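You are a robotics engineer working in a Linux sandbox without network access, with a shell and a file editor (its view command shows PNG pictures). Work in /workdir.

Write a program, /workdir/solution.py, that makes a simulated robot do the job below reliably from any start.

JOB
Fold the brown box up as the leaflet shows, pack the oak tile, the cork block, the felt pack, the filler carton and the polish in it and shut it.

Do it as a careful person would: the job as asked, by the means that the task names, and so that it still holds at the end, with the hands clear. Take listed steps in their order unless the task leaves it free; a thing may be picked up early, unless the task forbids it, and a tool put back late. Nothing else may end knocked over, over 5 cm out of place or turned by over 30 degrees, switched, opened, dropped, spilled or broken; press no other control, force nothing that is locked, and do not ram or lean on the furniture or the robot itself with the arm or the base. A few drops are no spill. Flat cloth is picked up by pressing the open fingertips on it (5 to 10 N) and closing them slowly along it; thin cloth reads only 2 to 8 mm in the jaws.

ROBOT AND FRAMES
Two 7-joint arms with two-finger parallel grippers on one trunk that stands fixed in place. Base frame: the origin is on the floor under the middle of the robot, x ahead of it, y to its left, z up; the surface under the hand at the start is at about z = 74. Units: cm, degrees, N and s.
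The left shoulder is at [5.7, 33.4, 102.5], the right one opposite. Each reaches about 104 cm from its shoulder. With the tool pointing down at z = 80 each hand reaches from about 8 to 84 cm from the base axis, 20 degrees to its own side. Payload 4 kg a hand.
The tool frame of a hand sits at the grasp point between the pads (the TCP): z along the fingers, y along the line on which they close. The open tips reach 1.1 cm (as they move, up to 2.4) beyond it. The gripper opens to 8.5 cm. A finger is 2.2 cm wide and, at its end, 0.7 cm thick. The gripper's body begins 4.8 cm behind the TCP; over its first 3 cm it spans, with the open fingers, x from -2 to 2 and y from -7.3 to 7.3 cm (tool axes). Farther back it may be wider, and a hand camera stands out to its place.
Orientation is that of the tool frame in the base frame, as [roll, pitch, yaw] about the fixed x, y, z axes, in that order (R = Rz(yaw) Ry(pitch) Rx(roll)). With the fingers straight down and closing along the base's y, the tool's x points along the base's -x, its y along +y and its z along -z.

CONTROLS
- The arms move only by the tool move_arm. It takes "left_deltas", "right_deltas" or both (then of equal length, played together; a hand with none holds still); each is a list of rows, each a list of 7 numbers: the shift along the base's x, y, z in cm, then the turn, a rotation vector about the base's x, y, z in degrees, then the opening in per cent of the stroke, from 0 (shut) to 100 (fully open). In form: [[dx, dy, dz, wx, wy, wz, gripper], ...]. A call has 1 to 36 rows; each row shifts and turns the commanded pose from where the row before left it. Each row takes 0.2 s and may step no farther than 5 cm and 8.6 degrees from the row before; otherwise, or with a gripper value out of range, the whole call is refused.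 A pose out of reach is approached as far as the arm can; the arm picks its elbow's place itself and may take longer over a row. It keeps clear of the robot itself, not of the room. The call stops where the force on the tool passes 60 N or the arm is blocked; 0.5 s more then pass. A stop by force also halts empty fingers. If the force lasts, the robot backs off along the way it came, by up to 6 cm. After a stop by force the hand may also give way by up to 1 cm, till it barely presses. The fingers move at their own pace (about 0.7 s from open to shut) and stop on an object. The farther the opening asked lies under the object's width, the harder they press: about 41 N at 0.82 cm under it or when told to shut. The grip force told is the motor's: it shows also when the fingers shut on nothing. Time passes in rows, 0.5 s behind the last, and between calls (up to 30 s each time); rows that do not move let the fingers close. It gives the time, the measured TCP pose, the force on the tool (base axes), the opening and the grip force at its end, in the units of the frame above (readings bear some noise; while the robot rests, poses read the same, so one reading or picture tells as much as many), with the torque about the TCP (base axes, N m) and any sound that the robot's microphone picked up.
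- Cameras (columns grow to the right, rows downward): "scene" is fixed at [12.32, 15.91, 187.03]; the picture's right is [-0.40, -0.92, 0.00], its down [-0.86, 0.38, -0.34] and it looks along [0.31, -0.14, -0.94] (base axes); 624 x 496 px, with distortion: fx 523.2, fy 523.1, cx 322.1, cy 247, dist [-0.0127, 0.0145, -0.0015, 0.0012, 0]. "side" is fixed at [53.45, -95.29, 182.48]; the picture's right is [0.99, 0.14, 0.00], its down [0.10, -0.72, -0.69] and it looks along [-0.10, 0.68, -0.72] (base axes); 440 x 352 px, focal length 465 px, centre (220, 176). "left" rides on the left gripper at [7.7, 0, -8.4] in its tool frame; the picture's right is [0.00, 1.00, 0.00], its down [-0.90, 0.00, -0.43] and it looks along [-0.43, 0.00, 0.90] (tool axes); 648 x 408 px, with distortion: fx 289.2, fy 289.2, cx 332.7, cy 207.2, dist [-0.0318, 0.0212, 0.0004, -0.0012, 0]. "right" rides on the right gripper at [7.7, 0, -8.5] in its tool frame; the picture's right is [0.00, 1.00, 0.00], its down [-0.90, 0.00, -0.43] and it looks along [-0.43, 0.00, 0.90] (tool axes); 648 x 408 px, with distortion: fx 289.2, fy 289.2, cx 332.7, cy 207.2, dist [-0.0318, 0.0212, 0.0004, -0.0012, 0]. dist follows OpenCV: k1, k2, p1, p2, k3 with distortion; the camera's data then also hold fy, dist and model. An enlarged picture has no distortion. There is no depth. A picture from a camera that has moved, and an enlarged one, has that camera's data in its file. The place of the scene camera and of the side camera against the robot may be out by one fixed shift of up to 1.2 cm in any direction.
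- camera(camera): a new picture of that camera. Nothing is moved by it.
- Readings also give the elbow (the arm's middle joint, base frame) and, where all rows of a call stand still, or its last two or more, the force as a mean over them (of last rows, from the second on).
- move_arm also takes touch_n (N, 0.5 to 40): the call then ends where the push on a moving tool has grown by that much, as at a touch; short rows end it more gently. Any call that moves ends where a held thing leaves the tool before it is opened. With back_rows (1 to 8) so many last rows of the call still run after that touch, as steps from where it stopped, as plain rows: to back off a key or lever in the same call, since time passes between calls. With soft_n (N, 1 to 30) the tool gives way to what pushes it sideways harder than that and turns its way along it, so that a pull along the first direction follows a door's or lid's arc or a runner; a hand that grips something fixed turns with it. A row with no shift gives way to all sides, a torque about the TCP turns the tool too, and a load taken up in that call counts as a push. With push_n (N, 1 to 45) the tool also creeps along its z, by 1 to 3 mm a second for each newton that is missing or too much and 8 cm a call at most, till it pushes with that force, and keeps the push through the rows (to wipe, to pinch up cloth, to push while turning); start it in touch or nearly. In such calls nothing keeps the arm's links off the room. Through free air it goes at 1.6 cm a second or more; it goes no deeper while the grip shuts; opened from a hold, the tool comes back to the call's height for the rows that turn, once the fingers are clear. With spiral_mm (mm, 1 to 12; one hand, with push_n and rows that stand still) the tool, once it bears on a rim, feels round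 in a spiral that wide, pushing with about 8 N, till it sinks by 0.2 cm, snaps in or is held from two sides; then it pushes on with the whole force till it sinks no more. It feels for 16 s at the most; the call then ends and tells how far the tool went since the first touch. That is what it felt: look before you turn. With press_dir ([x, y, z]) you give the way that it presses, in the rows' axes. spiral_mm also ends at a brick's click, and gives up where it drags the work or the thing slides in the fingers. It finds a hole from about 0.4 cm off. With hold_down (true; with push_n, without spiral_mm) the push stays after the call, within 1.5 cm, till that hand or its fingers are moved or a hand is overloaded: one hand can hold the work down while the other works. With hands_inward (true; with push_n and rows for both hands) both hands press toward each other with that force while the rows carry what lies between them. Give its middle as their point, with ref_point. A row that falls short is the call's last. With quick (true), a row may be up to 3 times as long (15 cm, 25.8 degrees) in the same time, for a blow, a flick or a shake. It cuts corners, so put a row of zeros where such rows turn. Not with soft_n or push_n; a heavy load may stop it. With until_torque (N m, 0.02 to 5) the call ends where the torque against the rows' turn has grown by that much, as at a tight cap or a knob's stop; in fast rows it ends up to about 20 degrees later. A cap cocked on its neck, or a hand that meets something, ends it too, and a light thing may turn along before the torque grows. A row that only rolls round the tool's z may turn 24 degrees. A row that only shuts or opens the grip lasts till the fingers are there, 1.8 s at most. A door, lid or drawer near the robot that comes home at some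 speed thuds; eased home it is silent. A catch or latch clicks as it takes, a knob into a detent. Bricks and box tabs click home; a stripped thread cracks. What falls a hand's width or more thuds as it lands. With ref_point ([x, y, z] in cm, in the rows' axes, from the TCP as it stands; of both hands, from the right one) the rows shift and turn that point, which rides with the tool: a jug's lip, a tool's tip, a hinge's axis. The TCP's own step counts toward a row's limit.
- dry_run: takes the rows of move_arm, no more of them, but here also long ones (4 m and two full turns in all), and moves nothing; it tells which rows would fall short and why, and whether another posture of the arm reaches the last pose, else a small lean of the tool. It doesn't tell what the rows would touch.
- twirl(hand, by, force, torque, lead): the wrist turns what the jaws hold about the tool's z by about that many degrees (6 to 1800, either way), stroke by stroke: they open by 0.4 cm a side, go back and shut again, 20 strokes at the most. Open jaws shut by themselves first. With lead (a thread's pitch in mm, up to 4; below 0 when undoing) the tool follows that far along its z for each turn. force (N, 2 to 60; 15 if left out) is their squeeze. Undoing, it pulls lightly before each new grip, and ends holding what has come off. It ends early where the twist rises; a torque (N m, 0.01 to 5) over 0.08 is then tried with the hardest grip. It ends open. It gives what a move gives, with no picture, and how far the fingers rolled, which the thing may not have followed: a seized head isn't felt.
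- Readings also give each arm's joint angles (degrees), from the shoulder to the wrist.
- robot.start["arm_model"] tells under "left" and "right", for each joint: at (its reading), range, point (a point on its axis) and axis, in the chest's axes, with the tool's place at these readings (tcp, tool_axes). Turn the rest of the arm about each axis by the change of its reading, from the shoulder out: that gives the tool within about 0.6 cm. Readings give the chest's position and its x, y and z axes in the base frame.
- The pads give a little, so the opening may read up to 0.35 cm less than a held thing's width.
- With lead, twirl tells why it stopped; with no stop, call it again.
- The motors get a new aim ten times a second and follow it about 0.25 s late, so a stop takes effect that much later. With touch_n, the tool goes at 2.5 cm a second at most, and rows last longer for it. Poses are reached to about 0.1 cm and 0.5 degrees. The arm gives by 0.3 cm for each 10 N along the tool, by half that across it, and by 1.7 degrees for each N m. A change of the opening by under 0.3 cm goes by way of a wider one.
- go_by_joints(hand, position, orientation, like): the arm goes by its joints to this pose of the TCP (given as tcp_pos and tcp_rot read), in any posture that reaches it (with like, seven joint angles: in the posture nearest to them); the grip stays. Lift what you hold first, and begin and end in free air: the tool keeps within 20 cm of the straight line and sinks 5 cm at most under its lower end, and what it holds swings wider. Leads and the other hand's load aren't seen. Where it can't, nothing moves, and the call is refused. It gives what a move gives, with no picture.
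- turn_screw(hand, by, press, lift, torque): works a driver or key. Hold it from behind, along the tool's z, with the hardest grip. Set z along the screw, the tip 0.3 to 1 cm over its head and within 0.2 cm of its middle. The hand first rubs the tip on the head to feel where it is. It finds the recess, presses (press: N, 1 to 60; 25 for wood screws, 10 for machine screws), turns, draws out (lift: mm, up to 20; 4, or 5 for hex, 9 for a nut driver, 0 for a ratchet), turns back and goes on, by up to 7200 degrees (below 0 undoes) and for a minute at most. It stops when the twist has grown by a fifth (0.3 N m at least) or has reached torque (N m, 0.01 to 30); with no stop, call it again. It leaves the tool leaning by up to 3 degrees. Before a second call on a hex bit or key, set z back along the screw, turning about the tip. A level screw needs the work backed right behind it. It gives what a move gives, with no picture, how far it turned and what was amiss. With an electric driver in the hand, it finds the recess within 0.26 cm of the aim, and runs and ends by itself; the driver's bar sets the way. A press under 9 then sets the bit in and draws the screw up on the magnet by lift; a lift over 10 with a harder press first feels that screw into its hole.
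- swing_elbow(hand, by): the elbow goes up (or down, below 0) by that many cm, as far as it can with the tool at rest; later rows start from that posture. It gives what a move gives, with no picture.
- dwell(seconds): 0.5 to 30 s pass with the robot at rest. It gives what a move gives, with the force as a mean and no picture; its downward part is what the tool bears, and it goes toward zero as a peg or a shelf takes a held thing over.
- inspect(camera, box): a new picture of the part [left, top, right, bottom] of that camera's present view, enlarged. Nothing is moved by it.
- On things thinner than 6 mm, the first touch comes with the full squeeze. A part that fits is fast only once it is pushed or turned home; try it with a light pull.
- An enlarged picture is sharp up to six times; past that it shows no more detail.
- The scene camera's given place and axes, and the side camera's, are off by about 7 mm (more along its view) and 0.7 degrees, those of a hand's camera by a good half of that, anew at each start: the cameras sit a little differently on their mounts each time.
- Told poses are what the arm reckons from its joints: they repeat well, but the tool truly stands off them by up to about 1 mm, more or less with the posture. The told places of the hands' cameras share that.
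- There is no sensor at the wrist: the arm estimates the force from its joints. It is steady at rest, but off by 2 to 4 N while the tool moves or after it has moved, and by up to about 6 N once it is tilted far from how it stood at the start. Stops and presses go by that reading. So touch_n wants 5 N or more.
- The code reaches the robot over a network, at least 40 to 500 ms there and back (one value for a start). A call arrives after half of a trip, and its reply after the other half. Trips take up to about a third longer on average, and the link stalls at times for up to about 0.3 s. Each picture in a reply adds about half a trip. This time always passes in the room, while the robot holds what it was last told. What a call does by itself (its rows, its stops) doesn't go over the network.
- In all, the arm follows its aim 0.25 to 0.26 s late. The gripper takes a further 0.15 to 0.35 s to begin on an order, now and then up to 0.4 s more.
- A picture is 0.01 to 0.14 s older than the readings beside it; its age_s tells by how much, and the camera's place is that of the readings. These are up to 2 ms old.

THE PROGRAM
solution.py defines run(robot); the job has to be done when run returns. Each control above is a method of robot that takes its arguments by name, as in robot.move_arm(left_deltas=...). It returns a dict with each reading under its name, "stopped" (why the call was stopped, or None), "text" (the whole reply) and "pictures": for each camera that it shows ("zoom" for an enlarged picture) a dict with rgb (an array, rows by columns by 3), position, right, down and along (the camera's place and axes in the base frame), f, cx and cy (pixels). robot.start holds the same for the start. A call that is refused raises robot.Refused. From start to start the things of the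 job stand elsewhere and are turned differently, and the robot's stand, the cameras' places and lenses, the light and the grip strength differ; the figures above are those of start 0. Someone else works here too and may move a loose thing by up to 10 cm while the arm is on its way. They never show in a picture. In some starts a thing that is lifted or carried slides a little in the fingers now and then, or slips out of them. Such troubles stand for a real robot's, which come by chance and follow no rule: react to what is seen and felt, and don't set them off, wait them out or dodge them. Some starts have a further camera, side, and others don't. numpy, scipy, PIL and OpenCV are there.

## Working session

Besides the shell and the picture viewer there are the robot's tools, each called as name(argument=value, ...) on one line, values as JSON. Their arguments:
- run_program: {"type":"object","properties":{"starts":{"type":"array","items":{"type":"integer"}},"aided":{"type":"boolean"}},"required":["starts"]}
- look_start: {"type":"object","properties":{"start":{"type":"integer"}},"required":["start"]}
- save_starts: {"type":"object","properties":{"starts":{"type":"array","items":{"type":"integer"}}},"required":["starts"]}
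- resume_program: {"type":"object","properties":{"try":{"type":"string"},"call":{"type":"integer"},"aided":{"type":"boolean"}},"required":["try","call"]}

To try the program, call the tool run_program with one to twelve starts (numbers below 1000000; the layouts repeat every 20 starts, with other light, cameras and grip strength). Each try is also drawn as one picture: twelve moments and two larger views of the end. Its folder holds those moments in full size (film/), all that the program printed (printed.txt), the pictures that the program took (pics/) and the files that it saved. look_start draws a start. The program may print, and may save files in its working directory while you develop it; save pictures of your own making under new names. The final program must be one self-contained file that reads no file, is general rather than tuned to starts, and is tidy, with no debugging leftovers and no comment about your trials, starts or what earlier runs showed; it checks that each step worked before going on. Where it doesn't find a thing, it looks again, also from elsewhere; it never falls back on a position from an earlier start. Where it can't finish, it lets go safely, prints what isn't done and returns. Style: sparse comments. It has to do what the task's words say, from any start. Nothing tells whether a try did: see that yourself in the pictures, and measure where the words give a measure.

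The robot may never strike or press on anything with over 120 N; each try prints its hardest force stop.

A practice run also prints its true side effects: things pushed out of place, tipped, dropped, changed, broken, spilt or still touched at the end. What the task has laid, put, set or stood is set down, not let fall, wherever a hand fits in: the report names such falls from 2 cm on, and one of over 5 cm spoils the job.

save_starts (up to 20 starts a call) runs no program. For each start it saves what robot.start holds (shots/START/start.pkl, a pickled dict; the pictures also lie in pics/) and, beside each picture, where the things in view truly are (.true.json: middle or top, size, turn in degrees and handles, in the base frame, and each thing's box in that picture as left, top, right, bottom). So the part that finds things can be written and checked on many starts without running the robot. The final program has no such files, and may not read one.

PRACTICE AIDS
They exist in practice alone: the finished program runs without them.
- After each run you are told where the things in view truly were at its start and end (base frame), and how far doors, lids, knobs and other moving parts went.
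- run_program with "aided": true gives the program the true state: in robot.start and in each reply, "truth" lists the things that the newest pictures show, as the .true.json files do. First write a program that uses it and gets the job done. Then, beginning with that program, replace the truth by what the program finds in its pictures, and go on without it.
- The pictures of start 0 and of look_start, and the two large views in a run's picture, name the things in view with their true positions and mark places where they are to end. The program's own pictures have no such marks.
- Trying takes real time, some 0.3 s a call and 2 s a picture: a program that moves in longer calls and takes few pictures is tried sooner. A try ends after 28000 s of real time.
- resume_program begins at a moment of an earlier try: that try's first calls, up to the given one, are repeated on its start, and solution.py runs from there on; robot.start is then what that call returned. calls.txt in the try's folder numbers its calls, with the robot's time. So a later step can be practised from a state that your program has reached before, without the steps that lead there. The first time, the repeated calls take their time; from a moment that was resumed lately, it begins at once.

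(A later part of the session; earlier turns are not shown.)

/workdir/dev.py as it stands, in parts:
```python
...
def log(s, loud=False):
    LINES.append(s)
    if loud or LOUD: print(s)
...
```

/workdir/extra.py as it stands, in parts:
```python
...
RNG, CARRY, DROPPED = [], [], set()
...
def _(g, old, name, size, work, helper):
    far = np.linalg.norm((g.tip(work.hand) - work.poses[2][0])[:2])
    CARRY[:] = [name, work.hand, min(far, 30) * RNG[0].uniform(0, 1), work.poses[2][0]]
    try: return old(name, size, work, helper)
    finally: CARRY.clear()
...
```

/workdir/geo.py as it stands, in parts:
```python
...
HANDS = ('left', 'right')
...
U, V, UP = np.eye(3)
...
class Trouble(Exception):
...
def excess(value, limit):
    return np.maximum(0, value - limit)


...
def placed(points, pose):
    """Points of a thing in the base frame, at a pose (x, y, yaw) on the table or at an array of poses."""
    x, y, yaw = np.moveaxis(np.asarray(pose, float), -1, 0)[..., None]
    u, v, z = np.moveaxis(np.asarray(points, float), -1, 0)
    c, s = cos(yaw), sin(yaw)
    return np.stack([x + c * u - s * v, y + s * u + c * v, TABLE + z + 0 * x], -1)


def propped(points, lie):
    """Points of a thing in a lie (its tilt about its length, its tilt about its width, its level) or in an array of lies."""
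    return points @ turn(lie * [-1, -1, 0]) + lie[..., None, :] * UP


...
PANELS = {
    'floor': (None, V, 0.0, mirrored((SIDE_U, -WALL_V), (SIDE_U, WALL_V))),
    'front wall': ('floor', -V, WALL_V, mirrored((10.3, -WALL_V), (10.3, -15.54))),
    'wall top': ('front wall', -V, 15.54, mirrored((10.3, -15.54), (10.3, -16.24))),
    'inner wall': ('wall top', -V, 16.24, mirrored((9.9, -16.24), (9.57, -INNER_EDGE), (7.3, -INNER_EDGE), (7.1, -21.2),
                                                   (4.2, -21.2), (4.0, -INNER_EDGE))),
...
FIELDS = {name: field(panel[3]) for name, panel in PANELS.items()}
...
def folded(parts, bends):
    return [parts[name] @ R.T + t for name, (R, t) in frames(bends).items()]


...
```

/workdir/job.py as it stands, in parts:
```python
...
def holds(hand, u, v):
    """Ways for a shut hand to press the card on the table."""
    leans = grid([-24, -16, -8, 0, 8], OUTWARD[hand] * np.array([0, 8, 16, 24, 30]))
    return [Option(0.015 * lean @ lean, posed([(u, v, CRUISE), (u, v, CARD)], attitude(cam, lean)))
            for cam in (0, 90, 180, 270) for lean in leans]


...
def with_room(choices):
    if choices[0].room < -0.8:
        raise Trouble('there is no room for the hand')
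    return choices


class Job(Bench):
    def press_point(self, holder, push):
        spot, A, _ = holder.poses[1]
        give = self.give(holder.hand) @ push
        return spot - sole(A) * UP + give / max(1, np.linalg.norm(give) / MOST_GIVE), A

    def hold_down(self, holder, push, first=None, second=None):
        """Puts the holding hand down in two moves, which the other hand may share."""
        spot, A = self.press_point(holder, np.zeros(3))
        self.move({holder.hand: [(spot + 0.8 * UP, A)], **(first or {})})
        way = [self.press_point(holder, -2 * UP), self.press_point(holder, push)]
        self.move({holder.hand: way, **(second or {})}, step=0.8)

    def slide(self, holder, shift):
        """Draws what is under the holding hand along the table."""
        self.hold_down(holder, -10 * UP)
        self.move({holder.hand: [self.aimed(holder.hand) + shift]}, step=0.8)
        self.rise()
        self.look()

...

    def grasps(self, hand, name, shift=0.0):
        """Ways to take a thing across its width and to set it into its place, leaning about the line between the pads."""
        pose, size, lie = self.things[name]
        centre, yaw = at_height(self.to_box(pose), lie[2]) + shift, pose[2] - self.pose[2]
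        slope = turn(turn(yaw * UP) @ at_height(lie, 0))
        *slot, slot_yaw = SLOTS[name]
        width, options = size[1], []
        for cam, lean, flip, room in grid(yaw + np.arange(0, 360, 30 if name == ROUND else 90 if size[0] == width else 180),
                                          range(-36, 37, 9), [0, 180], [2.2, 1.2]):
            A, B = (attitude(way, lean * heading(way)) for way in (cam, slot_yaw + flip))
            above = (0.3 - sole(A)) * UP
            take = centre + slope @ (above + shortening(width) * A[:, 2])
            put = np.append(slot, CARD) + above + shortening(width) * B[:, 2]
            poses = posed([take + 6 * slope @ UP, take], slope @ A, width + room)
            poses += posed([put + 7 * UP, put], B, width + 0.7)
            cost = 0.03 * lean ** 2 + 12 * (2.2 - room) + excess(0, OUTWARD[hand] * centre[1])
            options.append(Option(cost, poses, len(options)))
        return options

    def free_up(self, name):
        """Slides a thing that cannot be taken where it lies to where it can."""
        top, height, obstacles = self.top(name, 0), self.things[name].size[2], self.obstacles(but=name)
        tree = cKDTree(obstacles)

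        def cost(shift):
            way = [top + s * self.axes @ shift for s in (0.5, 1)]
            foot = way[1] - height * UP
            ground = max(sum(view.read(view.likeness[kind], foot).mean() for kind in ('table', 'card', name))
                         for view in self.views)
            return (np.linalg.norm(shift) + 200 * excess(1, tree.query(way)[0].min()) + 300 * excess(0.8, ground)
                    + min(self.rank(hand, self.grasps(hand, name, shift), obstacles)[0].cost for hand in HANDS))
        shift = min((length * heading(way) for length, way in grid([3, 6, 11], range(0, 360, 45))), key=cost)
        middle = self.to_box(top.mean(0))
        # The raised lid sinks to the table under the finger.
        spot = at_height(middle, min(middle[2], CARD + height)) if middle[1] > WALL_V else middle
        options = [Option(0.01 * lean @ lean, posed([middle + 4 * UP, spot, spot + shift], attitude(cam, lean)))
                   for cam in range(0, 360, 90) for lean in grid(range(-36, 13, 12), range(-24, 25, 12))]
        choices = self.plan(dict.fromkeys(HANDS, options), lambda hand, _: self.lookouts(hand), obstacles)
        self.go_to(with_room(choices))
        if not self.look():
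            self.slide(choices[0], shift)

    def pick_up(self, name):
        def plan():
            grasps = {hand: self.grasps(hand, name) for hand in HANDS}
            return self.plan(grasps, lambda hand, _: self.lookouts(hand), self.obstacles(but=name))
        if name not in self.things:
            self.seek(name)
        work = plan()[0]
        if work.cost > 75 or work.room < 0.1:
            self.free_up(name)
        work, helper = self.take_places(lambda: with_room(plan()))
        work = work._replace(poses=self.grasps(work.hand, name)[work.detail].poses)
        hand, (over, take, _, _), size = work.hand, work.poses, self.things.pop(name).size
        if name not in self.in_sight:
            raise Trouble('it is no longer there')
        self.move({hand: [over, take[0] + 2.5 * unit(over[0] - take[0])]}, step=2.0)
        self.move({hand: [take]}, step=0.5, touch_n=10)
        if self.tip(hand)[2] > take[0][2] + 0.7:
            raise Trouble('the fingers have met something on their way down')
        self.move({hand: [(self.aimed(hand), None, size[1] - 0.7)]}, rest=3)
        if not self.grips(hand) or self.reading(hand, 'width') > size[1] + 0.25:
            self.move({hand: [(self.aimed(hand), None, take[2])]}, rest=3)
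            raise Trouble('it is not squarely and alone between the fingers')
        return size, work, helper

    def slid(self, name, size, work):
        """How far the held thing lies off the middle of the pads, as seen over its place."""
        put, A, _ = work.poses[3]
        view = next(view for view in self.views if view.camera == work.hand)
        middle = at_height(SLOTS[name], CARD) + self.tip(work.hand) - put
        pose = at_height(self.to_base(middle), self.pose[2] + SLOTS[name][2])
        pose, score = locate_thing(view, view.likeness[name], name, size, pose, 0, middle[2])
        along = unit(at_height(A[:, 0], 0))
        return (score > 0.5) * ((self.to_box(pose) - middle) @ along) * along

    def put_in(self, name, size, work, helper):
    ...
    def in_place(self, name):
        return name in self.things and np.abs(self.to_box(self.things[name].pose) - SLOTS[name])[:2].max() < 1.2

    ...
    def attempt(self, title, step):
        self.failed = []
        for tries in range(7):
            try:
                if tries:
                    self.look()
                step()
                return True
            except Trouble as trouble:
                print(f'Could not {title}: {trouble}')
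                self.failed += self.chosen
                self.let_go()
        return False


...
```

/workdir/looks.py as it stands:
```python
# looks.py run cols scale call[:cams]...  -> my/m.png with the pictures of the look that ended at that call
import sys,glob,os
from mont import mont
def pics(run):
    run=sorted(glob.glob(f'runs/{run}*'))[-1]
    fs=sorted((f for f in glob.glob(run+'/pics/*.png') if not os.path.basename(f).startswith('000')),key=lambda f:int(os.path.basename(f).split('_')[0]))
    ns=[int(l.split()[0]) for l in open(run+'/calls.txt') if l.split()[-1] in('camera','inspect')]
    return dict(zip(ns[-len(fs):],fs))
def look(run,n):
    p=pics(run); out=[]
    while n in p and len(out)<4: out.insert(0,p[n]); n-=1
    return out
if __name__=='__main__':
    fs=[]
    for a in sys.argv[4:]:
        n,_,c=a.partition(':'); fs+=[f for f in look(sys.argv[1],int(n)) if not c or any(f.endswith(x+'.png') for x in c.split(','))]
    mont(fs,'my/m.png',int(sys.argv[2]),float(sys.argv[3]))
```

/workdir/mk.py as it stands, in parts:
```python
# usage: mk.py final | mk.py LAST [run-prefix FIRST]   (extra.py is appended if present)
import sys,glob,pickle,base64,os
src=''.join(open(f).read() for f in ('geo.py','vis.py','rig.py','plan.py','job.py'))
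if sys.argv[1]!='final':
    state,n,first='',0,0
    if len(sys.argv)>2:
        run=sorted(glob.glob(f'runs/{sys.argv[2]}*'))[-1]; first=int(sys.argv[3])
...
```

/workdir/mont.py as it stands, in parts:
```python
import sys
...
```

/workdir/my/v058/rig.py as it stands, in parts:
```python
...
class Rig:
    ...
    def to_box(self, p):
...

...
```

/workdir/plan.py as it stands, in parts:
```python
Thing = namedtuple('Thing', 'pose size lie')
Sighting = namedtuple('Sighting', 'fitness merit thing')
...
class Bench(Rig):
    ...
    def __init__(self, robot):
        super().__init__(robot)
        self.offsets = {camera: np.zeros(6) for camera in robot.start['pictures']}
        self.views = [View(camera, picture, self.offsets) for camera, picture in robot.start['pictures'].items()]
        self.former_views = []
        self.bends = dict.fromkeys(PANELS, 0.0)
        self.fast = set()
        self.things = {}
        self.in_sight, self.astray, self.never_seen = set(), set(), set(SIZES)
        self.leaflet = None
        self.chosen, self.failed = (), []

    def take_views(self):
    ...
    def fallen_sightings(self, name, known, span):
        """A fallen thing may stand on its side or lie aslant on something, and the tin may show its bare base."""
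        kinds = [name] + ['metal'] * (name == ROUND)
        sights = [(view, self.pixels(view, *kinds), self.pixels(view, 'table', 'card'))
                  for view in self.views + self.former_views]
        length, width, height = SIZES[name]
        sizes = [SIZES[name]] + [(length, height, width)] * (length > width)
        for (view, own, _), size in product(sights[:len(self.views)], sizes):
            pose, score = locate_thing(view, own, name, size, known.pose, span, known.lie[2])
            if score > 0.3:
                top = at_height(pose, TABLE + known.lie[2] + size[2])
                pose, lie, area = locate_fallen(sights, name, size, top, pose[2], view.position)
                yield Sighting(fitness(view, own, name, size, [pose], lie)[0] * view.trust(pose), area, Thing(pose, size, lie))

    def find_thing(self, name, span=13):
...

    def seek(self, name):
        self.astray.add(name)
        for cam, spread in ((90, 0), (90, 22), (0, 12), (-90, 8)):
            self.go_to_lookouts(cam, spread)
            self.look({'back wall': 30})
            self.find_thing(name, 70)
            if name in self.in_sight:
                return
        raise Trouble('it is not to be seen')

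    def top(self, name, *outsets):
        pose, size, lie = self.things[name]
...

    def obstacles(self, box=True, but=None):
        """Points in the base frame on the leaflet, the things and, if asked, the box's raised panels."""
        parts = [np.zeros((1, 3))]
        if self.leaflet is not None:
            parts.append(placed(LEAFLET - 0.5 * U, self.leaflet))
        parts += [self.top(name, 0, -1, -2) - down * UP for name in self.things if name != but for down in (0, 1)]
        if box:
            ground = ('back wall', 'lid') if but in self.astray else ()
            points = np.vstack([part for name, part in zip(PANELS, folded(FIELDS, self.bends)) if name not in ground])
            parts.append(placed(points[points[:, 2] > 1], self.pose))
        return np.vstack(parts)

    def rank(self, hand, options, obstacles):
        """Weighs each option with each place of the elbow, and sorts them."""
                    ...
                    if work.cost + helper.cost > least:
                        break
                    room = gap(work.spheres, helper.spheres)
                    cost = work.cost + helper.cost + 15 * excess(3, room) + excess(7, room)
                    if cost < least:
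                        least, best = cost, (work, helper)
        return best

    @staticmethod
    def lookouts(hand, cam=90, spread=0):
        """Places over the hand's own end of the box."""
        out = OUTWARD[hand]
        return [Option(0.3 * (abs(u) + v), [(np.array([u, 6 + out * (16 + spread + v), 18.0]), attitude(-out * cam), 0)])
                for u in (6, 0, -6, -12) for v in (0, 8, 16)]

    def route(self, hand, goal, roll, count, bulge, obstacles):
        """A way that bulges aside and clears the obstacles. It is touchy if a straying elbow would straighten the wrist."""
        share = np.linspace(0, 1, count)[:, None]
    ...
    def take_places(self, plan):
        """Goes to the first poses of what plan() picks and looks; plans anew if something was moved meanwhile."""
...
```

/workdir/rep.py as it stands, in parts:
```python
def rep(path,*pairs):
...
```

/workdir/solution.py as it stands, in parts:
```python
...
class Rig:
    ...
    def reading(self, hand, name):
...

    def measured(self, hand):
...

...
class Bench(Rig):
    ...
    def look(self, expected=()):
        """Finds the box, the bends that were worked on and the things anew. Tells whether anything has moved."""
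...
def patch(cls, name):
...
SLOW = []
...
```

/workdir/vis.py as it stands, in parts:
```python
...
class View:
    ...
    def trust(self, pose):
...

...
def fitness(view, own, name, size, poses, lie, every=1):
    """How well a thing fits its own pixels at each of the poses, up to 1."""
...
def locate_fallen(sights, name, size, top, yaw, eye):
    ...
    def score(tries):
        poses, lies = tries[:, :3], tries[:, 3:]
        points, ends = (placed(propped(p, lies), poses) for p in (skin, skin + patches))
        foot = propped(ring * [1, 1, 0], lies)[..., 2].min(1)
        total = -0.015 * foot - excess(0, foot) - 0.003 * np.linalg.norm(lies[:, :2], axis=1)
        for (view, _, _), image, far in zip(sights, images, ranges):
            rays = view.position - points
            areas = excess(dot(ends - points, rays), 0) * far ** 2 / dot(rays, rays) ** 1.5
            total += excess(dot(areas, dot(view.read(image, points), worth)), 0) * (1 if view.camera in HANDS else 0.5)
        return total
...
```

```bash
cd /workdir && sed -n '/== 13/,$p' runs/059_start1005/log.txt | sed -n '/#31[0-9]/,/#36[0-9]/p' | grep -v "elbow" | sed 's/wt=[^ ]* iw=[^ ]*//' | cut -c1-170 | head -50
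```

```text
 #310 t715 travel l:[-0,44,18] F[3,0,-0] r:[-0,-32.1,18] F[0,0,-0] 
 look #314 err[-0,-0.1,-0.2] Nbe=98/93 Fbe=97/93 cor[0.2,-0.5,0.1]
 plan l c3 [0,34,18]A(0;-0,-0) sw32 r9.0 + r c3 [0,-22,18]A(0;-0,-0) sw32 r9.0 gap43.0
 #315 t730 travel l:[0,33.9,18] F[1,2,-0] r:[-0,-22,18] F[-1,-2,-0] 
 look #320 err[0,-0.1,-0.2] Nbe=98/93 Fbe=97/93 cor[0.3,-0.5,0.4]
 plan l c23 [0,38,18]A(90;-0,-0) sw32 r9.0 + r c25 [6,-26,18]A(-90;-0,-0) sw32 r9.0 gap52.7
 #321 t746 travel l:[0,37.9,18] F[0,-1,-2] r:[6,-26,18.1] F[-0,0,-1] 
 look #326 err[0,-0.1,-0.3] Nbe=98/93 Fbe=97/93
 plan l c52 [8.2,32.2,6.7]A(39;21,17) sw32 r0.1 + r c10 [0,-10,18]A(90;-0,-0) sw32 r9.0 gap8.1
 plan l c52 [8.2,32.2,6.7]A(39;21,17) sw32 r0.1 + r c10 [0,-10,18]A(90;-0,-0) sw32 r9.0 gap8.1
 #327 t766 travel l:[8.3,32.2,6.6] F[2,-0,-0] w6.55/0 r:[0,-10,18.1] F[1,-1,0] box[-1.1,-2.8,-1.7,15] 
 MOVED #333 err[0.4,-0.3,1] bw=14/29 flap=38/34 Nbe=98/93 Fbe=97/93 fel[0.5,0.6,1.1] oak@[8.6,35.6,0.9]t180e[0.1,0.1,0.1]y-1[0.1,-0.3,0.1]h1.8 no-cor
 plan l c48 [8.6,35.7,6.3]A(39;7,5) sw32 r-0.3 + r c8 [6,-10,18]A(90;-0,-0) sw32 r9.0 gap7.1
 #334 t779 rise l:[8.4,35.5,9.1] F[0,1,-2] w6.55/0 box[-0.5,-0.2,-1,0] 
 #335 t781 travel l:[8.6,35.7,6.3] F[-1,2,-1] w6.55/0 r:[6,-10,18] F[-0,-1,-1] 
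 look #338 err[-0,-0.1,-0.2] bw=25/29 lid=2/-2 Nbe=98/93 Fbe=97/93 oak@[8.3,36,0.9]t180e[0.4,0.1,0.3]y-1[0.2,-2.9,0.3]h1.8
 #339 t790 pick_up l:[8.6,36.2,3] F[2,1,-1] w6.55/0 box[0,0.1,0.2,0] 
 #340 t792 pick_up l:[8.6,36.4,0.5] F[-0,0,-1] w6.55/0 box[-0,-0.2,1.2,3] 
 #341 t794 pick_up l:[8.7,36.3,0.6] F[1,1,-1] w4.39/42 
STOP #342 stopped in row 4 (left hand): the held thing left the tool; the commanded pose is now the measured one
 #342 t796 rise l:[8.6,36.2,9] F[1,2,-1] w3.67/0 box[-0,-0.2,1.2,0] flap=32 
TROUBLE #342 it has slipped from the fingers
 #343 t797 let_go l:[8.9,36.4,12.1] F[1,2,-2] w3.67/0 
 #344 t798 let_go r:[6.7,-9.6,21] F[1,-1,-1] 
 look #347 err[-0,-0,-0.4] bw=25/29 Nbe=98/93 Fbe=97/93
 plan l c9 [0,22,18]A(-90;-0,-0) sw32 r9.0 + r c12 [0,-10,18]A(90;-0,-0) sw32 r9.0 gap11.4
 #348 t806 travel l:[-0,22,18] F[0,0,-2] r:[-0,-10,18] F[2,-1,-0] box[0,0,0.4,0] 
 look #352 err[-0,-0.1,-0.4] Nbe=98/93 Fbe=98/93 no-cor
 plan l c7 [0,44,18]A(-90;-0,-0) sw32 r9.0 + r c13 [0,-32,18]A(90;-0,-0) sw32 r9.0 gap55.4
 #353 t819 travel l:[-0.1,44,18] F[-1,-1,0] r:[-0,-32,18] F[1,-1,1] bw=25 
 look #357 err[-0,-0.1,-0.3] Nbe=98/93 Fbe=98/93 cor[0.2,-0.5,-0.9]
 plan l c7 [10.7,37.6,6.3]A(80;2,9) sw32 r0.8 + r c19 [-6,-26,18]A(90;-0,-0) sw32 r9.0 gap15.4
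 plan l c7 [10.7,37.6,6.3]A(80;2,9) sw32 r0.8 + r c19 [-6,-26,18]A(90;-0,-0) sw32 r9.0 gap15.4
 #358 t838 travel l:[10.8,37.6,6.3] F[1,0,-0] w6.62/0 r:[-5.8,-26.1,18.1] F[1,-3,-1] 
 look #362 err[-0,-0.1,-0.4] Nbe=98/93 Fbe=98/93 oak@[10.7,37.7,0.9]t180e[0,0.1,0.1]y-1[0.1,0.3,0.1]h1.8
```

```bash
cd /workdir && sed -n '/DROP #265/,$p' runs/059_start67/log.txt | grep "plan\|pick_up\|cor@\|slide" | uniq | sed 's/wt=[^ ]* iw=[^ ]*//; s/ + .*//; s/err.*cor@/cor@/' | grep -v ",18\]A" | cut -c1-120 | head -24; echo; sed -n '/DROP #209/,/== 14/p' runs/059_start1002/log.txt | uniq | sed 's/wt=[^ ]* iw=[^ ]*//; s/ + .*//; s/err.*oak@/oak@/; s/ r:.*//' | cut -c1-130 | sed -n '9,45p'
```

```text
 plan l c31 [1.6,9.1,7.1]A(-72;0,1) sw32 r0.1
 look #278 cor@[1.4,9.9,2.1]t16e[-0.1,0.2,-0.4]y0[1.1,5.4,0.8]h1.9
 #279 t583 pick_up l:[1.4,9.9,3.6] F[-1,2,1] w6.44/0 
 #280 t585 pick_up l:[1.4,9.9,3.2] F[-3,0,3] w6.47/0 
 plan r c37 [1.4,9.6,7]A(107;-2,5) sw32 r0.2
 look #295 cor@[1.4,9.9,2.1]t16e[-0.1,0.1,-0.5]y-1[0.7,5.3,0.7]h1.9 no-fel no-fil
 #296 t622 pick_up r:[1.3,9.9,3.5] F[-0,-0,1] w6.40/0 
 #297 t623 pick_up r:[1.6,10.2,3.1] F[-1,-0,2] w6.44/0 Fbe=88 
 plan l c32 [1.4,9.7,7.1]A(-73;-4,14) sw32 r0.4
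 look #312 cor@[1.3,9.9,2.1]t15e[0.1,0,-0.4]y-1[0.9,6.5,0.7]h1.9
 #313 t659 pick_up l:[1.4,9.5,3.6] F[-0,-0,1] w6.44/0 
 #314 t661 pick_up l:[1.6,9.6,3.1] F[0,2,2] w6.44/0 
 plan r c45 [1.4,9.9,7]A(105;-5,17) sw32 r0.3
 look #328 cor@[1.4,9.9,2.1]t15e[-0.2,0.1,-0.7]y-3[1.1,2,0.5]h1.9 no-fel
 #329 t694 pick_up r:[1.2,9.9,3.4] F[1,1,1] w6.40/0 
 #330 t696 pick_up r:[1.3,10,2.9] F[-0,0,2] w6.40/0 lid=-2 bw=27 
 plan l c46 [1.4,9.5,6.8]A(-73;-2,5) sw32 r0.2
 look #345 cor@[1.4,9.9,2.1]t14e[0,0.1,-0.4]y-1[0.5,4.8,0.7]h1.9
 #346 t729 pick_up l:[1.4,9.8,3.6] F[-1,1,-0] w6.47/0 box[0.1,0,0.4,0] 
 #347 t731 pick_up l:[1.5,9.7,3.2] F[-2,3,2] w6.47/0 Fbe=89 
 plan r c54 [1.4,9.8,6.9]A(-74;-3,7) sw32 r0.2
 look #362 cor@[1.3,9.8,2.1]t14e[0.1,0.1,-0.7]y-2[0.4,1.2,0.5]h1.9 no-fel
 #363 t768 pick_up r:[1.4,9.9,3.2] F[1,-1,2] w6.44/0 
 #364 t770 pick_up r:[1.5,10,3] F[-0,-0,2] w6.51/0 

 MOVED #218 err[-0.1,-0.6,0.5]  bw=0/24 flap=40/33 cor[-0.5,-0.4,3.8] fil[-0.1,0.4,-9.5] no-cor
 plan l c6 [-7,16,6.6]A(18;6,12) sw32 r1.0
 #219 t476 travel l:[-7,16,6.6] F[1,3,0] w3.99/0
 elbow left 15->32.0 q[27,47,-19,83,0,52,-45]
 MOVED #223 oak@[-7.3,15.3,2.6]t90e[0.3,-0.7,0.1]y19[-65.5,3,2.3]h1.8 no-cor
 plan l c50 [-8.1,19.6,5]A(-151;-38,54) sw32 r-0.2
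 #224 t487 rise l:[-7.2,15.7,9] F[1,2,-1] w3.99/0 box[-0.9,-0,-2.4,23] 
 #225 t490 travel l:[-7.4,29.4,8.4] F[-0,-1,-2] w6.61/0
 #226 t492 travel l:[-7.6,34.7,7.4] F[0,0,-0] w6.61/0
 elbow left 53->33.002125962392824 q[-36,58,-68,114,47,31,9]
 #228 t497 travel l:[-7.7,35.5,7.7] F[2,1,-3] w6.61/0
 elbow left 48->32.616692899934044 q[-43,57,-60,123,28,10,75]
 #230 t503 travel l:[-8,31.9,9.4] F[1,2,-2] w6.61/0
 elbow left 57->32.23125983747527 q[-46,68,-64,131,-2,-7,150]
 #232 t519 travel l:[-8.2,19.6,4.9] F[-1,1,-0] w6.84/0
 elbow left 16->32.0 q[3,64,-16,137,-137,68,-58]
 MOVED #236 oak@[-7.1,15.7,2.5]t90e[0,0.2,0.1]y-87[3.8,0.9,0.4]h4.4
 plan l c3 [-6.9,15.7,6.9]A(17;11,-1) sw32 r0.9
 #237 t527 rise l:[-8,20.3,9] F[2,-2,-2] w6.65/0 box[-0.7,0.4,-2.4,22] Nw=93 
 #238 t529 travel l:[-2,19.5,9.8] F[-0,1,-1] w3.99/0
 #239 t531 travel l:[0.2,18.4,8.2] F[-0,1,-3] w3.99/0
 #240 t532 travel l:[0.4,17.5,7.7] F[1,2,-2] w3.99/0
SHORT #241 left  row 3 (row 3: joint 5, 7 at its end (1 is at the shoulder); short by 0.4 cm and 6.0 degrees) [21.0, 47.4, -23.4, 
 #241 t534 travel l:[-0.1,17.1,7.4] F[1,-1,-2] w3.99/0
TROUBLE #241 a place is out of reach
 #242 t535 let_go l:[-0.2,18,10.4] F[0,-0,-2] w3.99/0 
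 #243 t536 let_go
 look #246 oak@[-7.3,15.4,2.5]t90e[0,0.1,0.3]y19[4.2,2.2,0.6]h4.4 no-cor
 plan l c21 [-7,15.2,7.2]A(19;20,2) sw32 r0.8
SHORT #247 left  row 3 (row 3: joint 5, 7 at its end (1 is at the shoulder); short by 1.2 cm and 1.0 degrees) [19.1, 41.0, -25.5, 
 #247 t545 rise l:[-0.5,17.8,15.9] F[2,1,-2] w3.99/0 box[-0.9,0.1,-1.7,22] 
TROUBLE #247 a place is out of reach
 #248 t546 let_go l:[-0.6,18.7,18.9] F[1,-0,-1] w3.99/0 
 #249 t547 let_go
 look #252 oak@[-7.1,15.2,2.5]t90e[0.1,-0.3,-0.1]y18[-8.6,-0.7,0.2]h4.4
 plan r c19 [-7.3,15.5,6.6]A(-162;5,11) sw32 r0.9
 #253 t557 rise l:[-0.4,18.9,24.1] F[2,1,-3] w3.99/0 box[-0.4,0.1,-0.3,22] 
```

```bash
cd /workdir && sed -n '/look #362/,/#385/p' runs/059_start1005/log.txt | sed 's/wt=[^ ]* iw=[^ ]*//' | cut -c1-150 | head -14; python3 looks.py 059_start1005 3 0.6 326:left 333:left 362:left
```

```text
 look #362 err[-0,-0.1,-0.4] Nbe=98/93 Fbe=98/93 oak@[10.7,37.7,0.9]t180e[0,0.1,0.1]y-1[0.1,0.3,0.1]h1.8
 #363 t847 pick_up l:[10.7,37.7,2.9] F[-1,0,-1] w6.62/0 
 #364 t848 pick_up l:[10.8,37.7,0.3] F[0,0,-2] w6.62/0 
 #365 t851 pick_up l:[10.7,37.8,0.4] F[2,0,-0] w4.39/42 
 #366 t852 rise l:[10.6,37.7,9] F[-1,1,-2] w4.39/42 
 #367 t856 travel l:[-4.4,4.1,7.5] F[-0,2,-1] w4.39/42 r:[-5.8,-26.1,18.1] F[0,-2,-1] box[-8.4,-29.7,12.4,0] bw=29 
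TROUBLE #370 the box is not to be seen
STOP #371 stopped in row 17 (left hand): the force on the tool changed by as much as was asked; the commanded pose now lies on the row's line, as far 
 #371 t863 let_go l:[-4.4,4.1,0.4] F[2,0,-0] w4.39/42 box[-8.5,-30.2,12.4,1] bw=25 
 #372 t865 let_go l:[-4.4,4.1,0.4] F[0,2,-1] w5.54/0 box[-8.5,-30.3,12.4,0] 
 #373 t866 let_go l:[-4,4.1,3.4] F[-1,2,-2] w5.54/0 
 #374 t868 rise l:[-4,4.1,9] F[-0,1,-1] w5.54/0 
 #375 t869 let_go r:[-5.8,-26.1,21.1] F[1,-1,-0] 
 MOVED #378 err[-0.1,0,-0.6] Nbe=98/92 Fbe=98/92 pol[7,16.4,-0] no-pol
```

View /workdir/my/m.png

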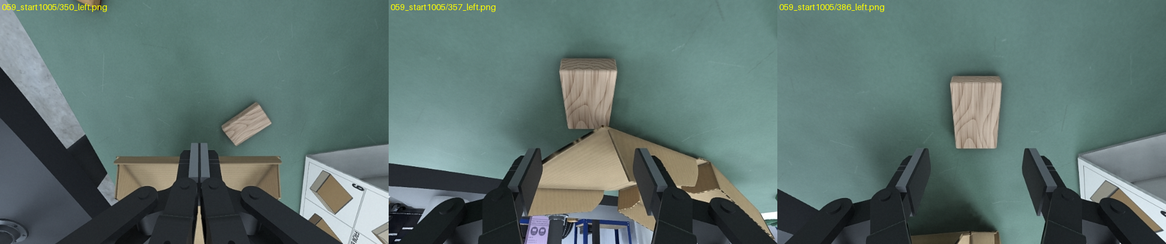

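```bash
cd /workdir && for r in runs/059_*; do echo ${r:9} $(sed -n '/== 13/,/== 19/p' $r/log.txt | grep -oE '(look|MOVED) #[0-9]+ .* bw=[-0-9]+/[-0-9]+( lid=[-0-9/]+)?' | sed -E 's/^[a-zA-Z]+ (#[0-9]+) .* bw=/\1:/' | tr '\n' ' '); done; sed -n '/DROP #255/,/DROP #352/p' runs/059_start64/log.txt | grep "plan\|pick_up\|cor@\|slide\|TROU\|fel\[" | uniq | sed 's/wt=[^ ]* iw=[^ ]*//; s/ + .*//; s/err.*cor@/cor@/' | grep -v ",18\]A" | cut -c1-120 | head -30;  sed -n '/DROP #300/,/TROUBLE.*place/p' runs/059_start1013/log.txt | tail -12 | sed 's/wt=[^ ]* iw=[^ ]*//; s/ + .*//' | cut -c1-120
```

```text
start1002 #218:0/24 #223:0/24 #236:0/23 #246:0/23 #252:0/23 #260:0/23 #267:0/22 #274:0/22 #284:0/25 lid=10/-2 #292:20/25 lid=5/-2 #298:20/25 lid=4/-2 #311:21/25 lid=4/-2
start1005 #333:14/29 #338:25/29 lid=2/-2 #347:25/29
start1009 #218:26/31 #223:28/31 #244:25/28 lid=3/-1 #248:25/28 lid=2/-1 #270:25/28 lid=3/-1 #330:24/28 lid=3/-2 #340:25/28 #397:25/28
start1011 #209:35/30 #222:34/30 lid=-6/-2 #230:37/30 lid=-9/-2 #235:38/30 lid=-9/-2 #244:38/30 lid=-9/-2 #252:36/30 lid=-6/-2 #257:37/30 lid=-7/-2 #270:31/26 lid=-5/-2 #298:30/26
start1013 #223:0/27 #227:0/27 #236:0/30 lid=11/-1 #244:24/30 lid=7/-1 #250:25/30 lid=6/-1 #263:24/30 lid=6/-1
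start1016
start64
start67 #235:23/28
TROUBLE #255 x
 plan l c33 [-2.5,8.8,7.2]A(-103;-10,-13) sw32 r0.2
 MOVED #269 cor@[-2.2,8.1,3.6]t84e[-0.3,0.2,-0.7]y8[47.6,-14.4,2.2]h1.9
 plan r c25 [1.2,6.5,6.3]A(79;43,-30) sw32 r0.8
 MOVED #276 cor@[-2.2,8.1,3.6]t84e[-0.2,0.4,-0.3]y-12[48,17.1,2.7]h1.9 no-fel no-fil no-pol
 plan r c56 [1.7,7.8,6.7]A(54;40,-25) sw32 r-0.1
 look #281 cor@[-2.2,8.1,3.6]t84e[-0.3,0.4,-0.5]y-12[43.4,16,2.5]h1.9 no-pol
 #282 t623 pick_up r:[-1.2,8.2,4.4] F[0,-1,-1] w6.44/0 
 #283 t624 pick_up r:[-3,8.5,2.7] F[0,0,-2] w6.44/0 
 #284 t627 pick_up r:[-3,8.6,3] F[-0,1,2] w4.49/39 
 #285 t630 pick_up r:[-2.9,8.6,3] F[-0,-1,-3] w6.40/0 
TROUBLE #285 it is not squarely and alone between the fingers
 plan l c11 [-0.2,8.5,7.4]A(-104;5,-8) sw32 r0.8
 look #300 cor@[-1.2,7.4,2.5]t157e[0.1,0.1,-0.8]y1[2.8,5.9,0.8]h1.9 no-fel
 #301 t665 pick_up l:[-1,7.6,3.7] F[1,0,-0] w6.40/0 
 #302 t667 pick_up l:[-1.2,7.5,1.2] F[-1,1,-1] w6.40/0 
 #303 t670 pick_up l:[-1.2,7.5,1.2] F[-0,1,-1] w4.24/40 
 plan r c30 [9,-43,6.1]A(86;1,9) sw32 r0.1
 #323 t708 pick_up r:[9.1,-43.1,2.6] F[0,-0,-0] w7.68/0 
 #324 t709 pick_up r:[9.2,-43,-0] F[0,1,0] w7.68/0 
 #325 t711 pick_up r:[9.1,-43,0] F[-0,1,-1] w4.76/0 
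 #326 t713 pick_up r:[9.1,-43.1,0] F[0,-0,0] w7.68/0 
TROUBLE #326 it is not squarely and alone between the fingers
 plan r c28 [3,-48.3,6.3]A(86;0,-0) sw32 r0.1
 #345 t746 pick_up r:[3.1,-48.2,2.4] F[-1,1,-1] w7.64/0 
 #346 t748 pick_up r:[3.2,-48.1,-0.1] F[-0,1,-0] w7.64/0 
 #347 t751 pick_up r:[3.2,-48.1,-0.1] F[-0,-1,2] w5.28/25 
 #322 t644 travel l:[-12.1,22.1,18] F[0,0,1] r:[-5.6,-3.2,7.4] F[-0,-1,0] w5.33/21 
 elbow right 47->32.0 q[-22,50,-66,109,65,60,83]
 look #326 err[-0,-0.1,-0.4] no-pol no-cor
 slid [-0.8,0,0] true [0.2,-0,-0.2] tilt 1
 #327 t649 put_in r:[-4.7,-3.2,3.3] F[-1,0,-0] w5.33/20 
STOP #328 stopped in row 4 (right hand): the force on the tool changed by as much as was asked; the commanded pose now l
 #328 t651 put_in r:[-4.8,-3.1,2.5] F[-0,-0,1] w5.33/20 
 #329 t653 put_in r:[-4.7,-3.2,2.5] F[-0,0,0] w6.12/0 
 #330 t654 put_in r:[-5.2,-3.2,5.4] F[-1,0,-0] w6.12/0 
 #331 t655 rise r:[-5.2,-3.2,12] F[-1,0,0] w6.12/0 
 look #334 err[-0,-0.1,-0.5] pol[0.1,-0.9,-0] fel[0.5,-0.3,-0.4]
TROUBLE #334 it is not in its place
```

```bash
cd /workdir && python3 - <<'E'
import glob,re,numpy as np,collections
R=collections.defaultdict(list)
for f in sorted(glob.glob('runs/04[5-9]*/log.txt')+glob.glob('runs/05[489]*/log.txt')):
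    name=None
    for l in open(f):
        if l.startswith('=='): name=l.split()[4] if 'pack the' in l else None
        m=re.match(r' slid (\S+) true (\S+) tilt (\d+)',l)
        if m and name:
            a,b=eval(m[1]),eval(m[2]); k=int(name=='cork'); R[name].append((f[5:8],a[k],b[k],int(m[3])))
for n,v in R.items():
    v=[x for x in v if x[0]>='054']; e=np.array([a-b for _,a,b,_ in v]); print(n,len(v),'err sd',e.std().round(2),'max',np.abs(e).max().round(1),'true sd',np.std([x[2] for x in v]).round(2),[x for x in R[n] if abs(x[2])>.6 or (abs(x[1]-x[2])>.55 and x[0]>='054')])
E
```

```text
oak 15 err sd 0.28 max 0.7 true sd 0.13 [('054', -0.4, 0.3, 5)]
cork 11 err sd 0.34 max 0.7 true sd 0.08 [('054', 0.6, -0.1, 0), ('058', 0.5, -0.1, 1), ('059', 0.6, -0.1, 172)]
felt 11 err sd 0.52 max 1.0 true sd 0.25 [('054', 0.6, -0.2, 3), ('059', 0.7, -0.1, 178), ('059', -0.8, 0.2, 1)]
filler 10 err sd 0.28 max 0.6 true sd 0.18 [('059', 0.5, -0.1, 2)]
polish 9 err sd 0.2 max 0.6 true sd 0.16 [('059', 0.4, -0.2, 2)]
```

```bash
cd /workdir && cat > my/e69.py <<'E'
from rep import rep
rep('vis.py','''        foot = propped(ring * [1, 1, 0], lies)[..., 2].min(1)
        total = -0.015 * foot - excess(0, foot) - 0.003 * np.linalg.norm(lies[:, :2], axis=1)
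''','''        foot, tilt = propped(ring * [1, 1, 0], lies)[..., 2].min(1), np.linalg.norm(lies[:, :2], axis=1)
        total = -0.015 * foot - excess(0, foot) - 0.003 * tilt - 0.05 * excess(tilt, 35)
''')
rep('plan.py',
"                yield Sighting(fitness(view, own, name, size, [pose], lie)[0] * view.trust(pose), area, Thing(pose, size, lie))\n",
"                score = fitness(view, own, name, size, [pose], lie)[0] * view.trust(pose)\n                yield Sighting(score, area, Thing(pose, size, lie))\n",
'''    def seek(self, name):
        self.astray.add(name)
''','''    def seek(self, name):
        """Looks for a lost thing from several places. Tells whether it was found."""
        self.astray.add(name)
''',
'''                return
        raise Trouble('it is not to be seen')
''','''                return True
        return False
''',
'''    def obstacles(self''','''    def raised_card(self, panels):
        points = np.vstack([part for name, part in zip(PANELS, folded(FIELDS, self.bends)) if name in panels])
        return placed(points[points[:, 2] > 1], self.pose)

    def under_lid(self, name, shift=0 * UP):
        apart = self.raised_card(('lid', 'flap'))[:, None] - self.top(name, 0) - self.axes @ shift
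        return bool(np.any((np.linalg.norm(apart[..., :2], axis=-1) < 1.2) & (apart[..., 2] > 1.5)))

    def obstacles(self''',
'''            ground = ('back wall', 'lid') if but in self.astray else ()
            points = np.vstack([part for name, part in zip(PANELS, folded(FIELDS, self.bends)) if name not in ground])
            parts.append(placed(points[points[:, 2] > 1], self.pose))
''','''            ground = {'back wall', 'lid'} if but in self.astray and not self.under_lid(but) else set()
            parts.append(self.raised_card(set(PANELS) - ground))
''',
"        self.chosen, self.failed = (), []\n","        self.chosen, self.failed = (), []\n")
rep('job.py',
'''class Job(Bench):
''','''class Job(Bench):
    """The steps of the job. Each raises Trouble unless it has worked."""

    def __init__(self, robot):
        super().__init__(robot)
        self.room_in_front = 8
        self.missed_grasps = 0

''',
"def grasps(self, hand, name, shift=0.0):","def grasps(self, hand, name, shift=0 * UP):",
'''    def free_up(self, name):''','''    def uncover(self):
        """Draws the box off what may lie under its raised lid, into the room that the front wall has left."""
        if self.room_in_front:
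            works = {hand: holds(hand, 0, 8) for hand in HANDS}
            holder, _ = self.take_places(lambda: self.plan_alone(works, self.obstacles()))
            shift, self.room_in_front = -self.room_in_front * V, 0
            self.slide(holder, shift)

    def free_up(self, name):''',
'''            return (np.linalg.norm(shift) + 200 * excess(1, tree.query(way)[0].min()) + 300 * excess(0.8, ground)
                    + min(self.rank(hand, self.grasps(hand, name, shift), obstacles)[0].cost for hand in HANDS))
''','''            grasp = min(self.rank(hand, self.grasps(hand, name, shift), obstacles)[0].cost for hand in HANDS)
            return (np.linalg.norm(shift) + grasp + 200 * excess(1, tree.query(way)[0].min()) + 300 * excess(0.8, ground)
                    + 100 * self.under_lid(name, shift))
''',
"choices = self.plan(dict.fromkeys(HANDS, options), lambda hand, _: self.lookouts(hand), obstacles)","choices = self.plan_alone(dict.fromkeys(HANDS, options), obstacles)",
'''            grasps = {hand: self.grasps(hand, name) for hand in HANDS}
            return self.plan(grasps, lambda hand, _: self.lookouts(hand), self.obstacles(but=name))
        if name not in self.things:
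            self.seek(name)
        work = plan()[0]
        if work.cost > 75 or work.room < 0.1:
            self.free_up(name)
        work, helper = self.take_places(lambda: with_room(plan()))
''','''            return self.plan_alone({hand: self.grasps(hand, name) for hand in HANDS}, self.obstacles(but=name))
        if not (name in self.things or self.seek(name)) or self.under_lid(name):
            self.uncover()
        if name not in self.things:
            raise Trouble('it is not to be seen')
        work = plan()[0]
        if work.cost > 75 or work.room < 0.1 or self.under_lid(name) or self.missed_grasps > 1:
            self.missed_grasps = 0
            self.free_up(name)
        work, helper = self.take_places(lambda: with_room(plan()))
        if self.under_lid(name):
            raise Trouble('it lies under the lid')
''',
'''            raise Trouble('it is no longer there')
''','''            raise Trouble('it is no longer there')
        self.missed_grasps += 1
''',
'''        return size, work, helper
''','''        self.missed_grasps = 0
        return size, work, helper
''',
'''        """How far the held thing lies off the middle of the pads, as seen over its place."""''','''        """How far the held thing lies off the middle of the pads, beyond what its place has room for."""''',
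'''        return (score > 0.5) * ((self.to_box(pose) - middle) @ along) * along
''','''        offset = (score > 0.5) * (self.to_box(pose) - middle) @ along
        return (offset - np.clip(offset, -0.6, 0.6)) * along
''',
'''        if name not in self.in_sight:
            self.seek(name)
        if not self.in_place(name):
''','''        if not (name in self.in_sight or self.seek(name)) or not self.in_place(name):
''')
rep('plan.py','''    @staticmethod
    def lookouts''','''    def plan_alone(self, works, obstacles):
        return self.plan(works, lambda hand, _: self.lookouts(hand), obstacles)

    @staticmethod
    def lookouts''')
E
PYTHONPATH=. python3 my/e69.py; rm -f extra.py; sh fall.sh 200 3; python3 my/t17.py . 'runs/054_start46' 2; awk 'length>125' geo.py vis.py rig.py plan.py job.py
```

```text
     20 DONE
4 5 LEAF 0.4
5 0 BIGJOINT 86
5 4 l c25 [-16.1,-12.4,6]A(180;4,-8) sw32 r9.0 + r c19 [6,-3,9]A(-0;8,-16) sw52 r0.5 gap1.7
('cork block', False) 4 unseen 0 med 0.39 p95 0.59
('cork block', True) 5 unseen 0 med 0.17 p95 0.24
('felt pack', False) 5 unseen 1 med 0.05 p95 0.07
('felt pack', True) 3 unseen 0 med 0.08 p95 0.79
('filler carton', False) 7 unseen 2 med 0.11 p95 0.33
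('filler carton', True) 2 unseen 0 med 0.24 p95 0.28
('oak tile', False) 2 unseen 0 med 0.07 p95 0.08
('oak tile', True) 6 unseen 0 med 0.13 p95 0.35
('polish', False) 8 unseen 1 med 0.15 p95 0.31
```

```bash
cd /workdir && cat > my/extra_resume.py <<'E'
@patch(Job, 'attempt')
def _(g, old, title, step):
    if not SLOW:
        SLOW.append(0); g.aim = {h: g.measured(h) for h in HANDS}; g.opening = {h: float(g.reading(h, 'width')) for h in HANDS}; g.things.pop(title[9:]); g.former_views = []; g.look()
    return old(title, step)
E
cp my/extra_resume.py extra.py; python3 mk.py 13 059_start1005 13; sed -i 's/^CALL0=.*/CALL0=212/' solution.py; sed -n '210,213p' runs/059_start1005/calls.txt
```

```text
resume runs/059_start1005 197
210 457.9 s camera
211 459.7 s move_arm
212 460.8 s move_arm
213 461.0 s camera
```

resume_program(try="runs/059_start1005", call=212, aided=true)

```text
start 1005: the program ran to its end; ended at 648 s after 86 calls; force stops 0; side effects: none; picture: runs/060_start1005/film.png
truly, at the start (base frame, cm): brown box middle [40.1, -16.7, 74.1], turned -19.0 degrees; oak tile middle [71.5, 20.8, 74.9], turned 163.0 degrees; brown box inside top [40.2, -16.5, 74.3], turned -19.0 degrees; cork block middle [42.8, 38.4, 74.9], turned 48.0 degrees; felt pack middle [43.6, -49.9, 74.9], turned 147.0 degrees; filler carton middle [53.1, -53.1, 74.8], turned 173.0 degrees; polish middle [27.5, -43.5, 74.9], turned -50.0 degrees; brown box right front ear middle [47.8, -33.3, 74.1], turned to -0.0 degrees (shut 90.0, open 0.0); brown box right back ear middle [56.3, -8.4, 74.1], turned to 0.0 degrees (shut 90.0, open 0.0); brown box right lid wing middle [59.5, 4.2, 74.1], turned to 0.0 degrees (shut 90.0, open 0.0); brown box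 back wall middle [44.4, -4.3, 74.1], turned to -0.0 degrees (shut 90.0, open 0.0); brown box inner wall middle [34.1, -34.4, 74.1], turned to 0.0 degrees (shut 90.0, open 0.0); brown box wall top middle [35.0, -31.8, 74.1], turned to 0.0 degrees (shut 90.0, open 0.0); brown box lid middle [48.4, 7.7, 74.1], turned to 0.0 degrees (shut 90.0, open 0.0); brown box front wall middle [35.9, -29.1, 74.1], turned to -0.0 degrees (shut 90.0, open 0.0); leaflet middle [74.4, -22.2, 87.3], turned -98.0 degrees
truly, at the end (base frame, cm): brown box middle [37.4, -24.3, 74.1], turned -18.0 degrees; oak tile middle [34.7, -19.1, 75.2], turned 72.0 degrees; brown box inside top [37.4, -24.1, 74.3], turned -18.0 degrees; cork block middle [42.8, 38.4, 74.9], turned 48.0 degrees; felt pack middle [43.6, -49.9, 74.9], turned 147.0 degrees; filler carton middle [53.1, -53.1, 74.8], turned 173.0 degrees; polish middle [27.5, -43.5, 74.9], turned -50.0 degrees; brown box left back ear middle [33.6, -12.3, 76.6], turned to 92.7 degrees (shut 90.0, open 0.0); brown box left side middle [27.8, -21.1, 76.6], turned to 90.6 degrees (shut 90.0, open 0.0); brown box back wall middle [41.4, -12.1, 75.3], turned to 29.0 degrees (shut 90.0, open 0.0); brown box wall top middle [34.1, -34.1, 79.0], turned to 94.7 degrees (shut 90.0, open 0.0); brown box right back ear middle [47.6, -16.9, 76.6], turned to 92.7 degrees (shut 90.0, open 0.0); brown box inner wall middle [34.3, -33.8, 76.6], turned to 84.4 degrees (shut 90.0, open 0.0); brown box left front ear middle [27.3, -31.8, 76.6], turned to 89.6 degrees (shut 90.0, open 0.0); brown box right side middle [47.0, -27.5, 76.6], turned to 90.5 degrees (shut 90.0, open 0.0); brown box front wall middle [34.0, -34.4, 76.6], turned to 89.5 degrees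 (shut 90.0, open 0.0)
truly, parts that move: brown box right front ear turns from 90 (shut) to 0 (open) degrees: -0 at the start, -76.2 to 164.1 on the way, 89.6 at the end; brown box right back ear turns from 90 (shut) to 0 (open) degrees: 0 at the start, -76.1 to 163.8 on the way, 92.7 at the end; brown box right lid wing turns from 90 (shut) to 0 (open) degrees: 0 at the start, 0 to 157.9 on the way, 93.4 at the end; brown box back wall turns from 90 (shut) to 0 (open) degrees: -0 at the start, -0.2 to 90.6 on the way, 29 at the end; brown box inner wall turns from 90 (shut) to 0 (open) degrees: 0 at the start, -1.1 to 109.1 on the way, 84.4 at the end; brown box wall top turns from 90 (shut) to 0 (open) degrees: 0 at the start, 0 to 98.5 on the way, 94.7 at the end; brown box lid turns from 90 (shut) to 0 (open) degrees: 0 at the start, -2.2 to 0.2 on the way, -2.2 at the end; brown box front wall turns from 90 (shut) to 0 (open) degrees: -0 at the start, -0 to 90.8 on the way, 89.5 at the end
Could not pack the oak tile: it is not to be seen
DONE #298 t648 cpu83
```

```bash
cd /workdir && mkdir -p my/v061 && cp geo.py vis.py rig.py plan.py job.py dev.py my/v061/ && sed 's/min(far, 30) \* RNG\[0\].uniform(0, 1)/max(0, far - RNG[0].uniform(3, 23))/' my/extra_random.py > my/extra_early.py && cp my/extra_early.py extra.py && python3 mk.py 99; grep -c "far - RNG" solution.py
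```

```text
1
```

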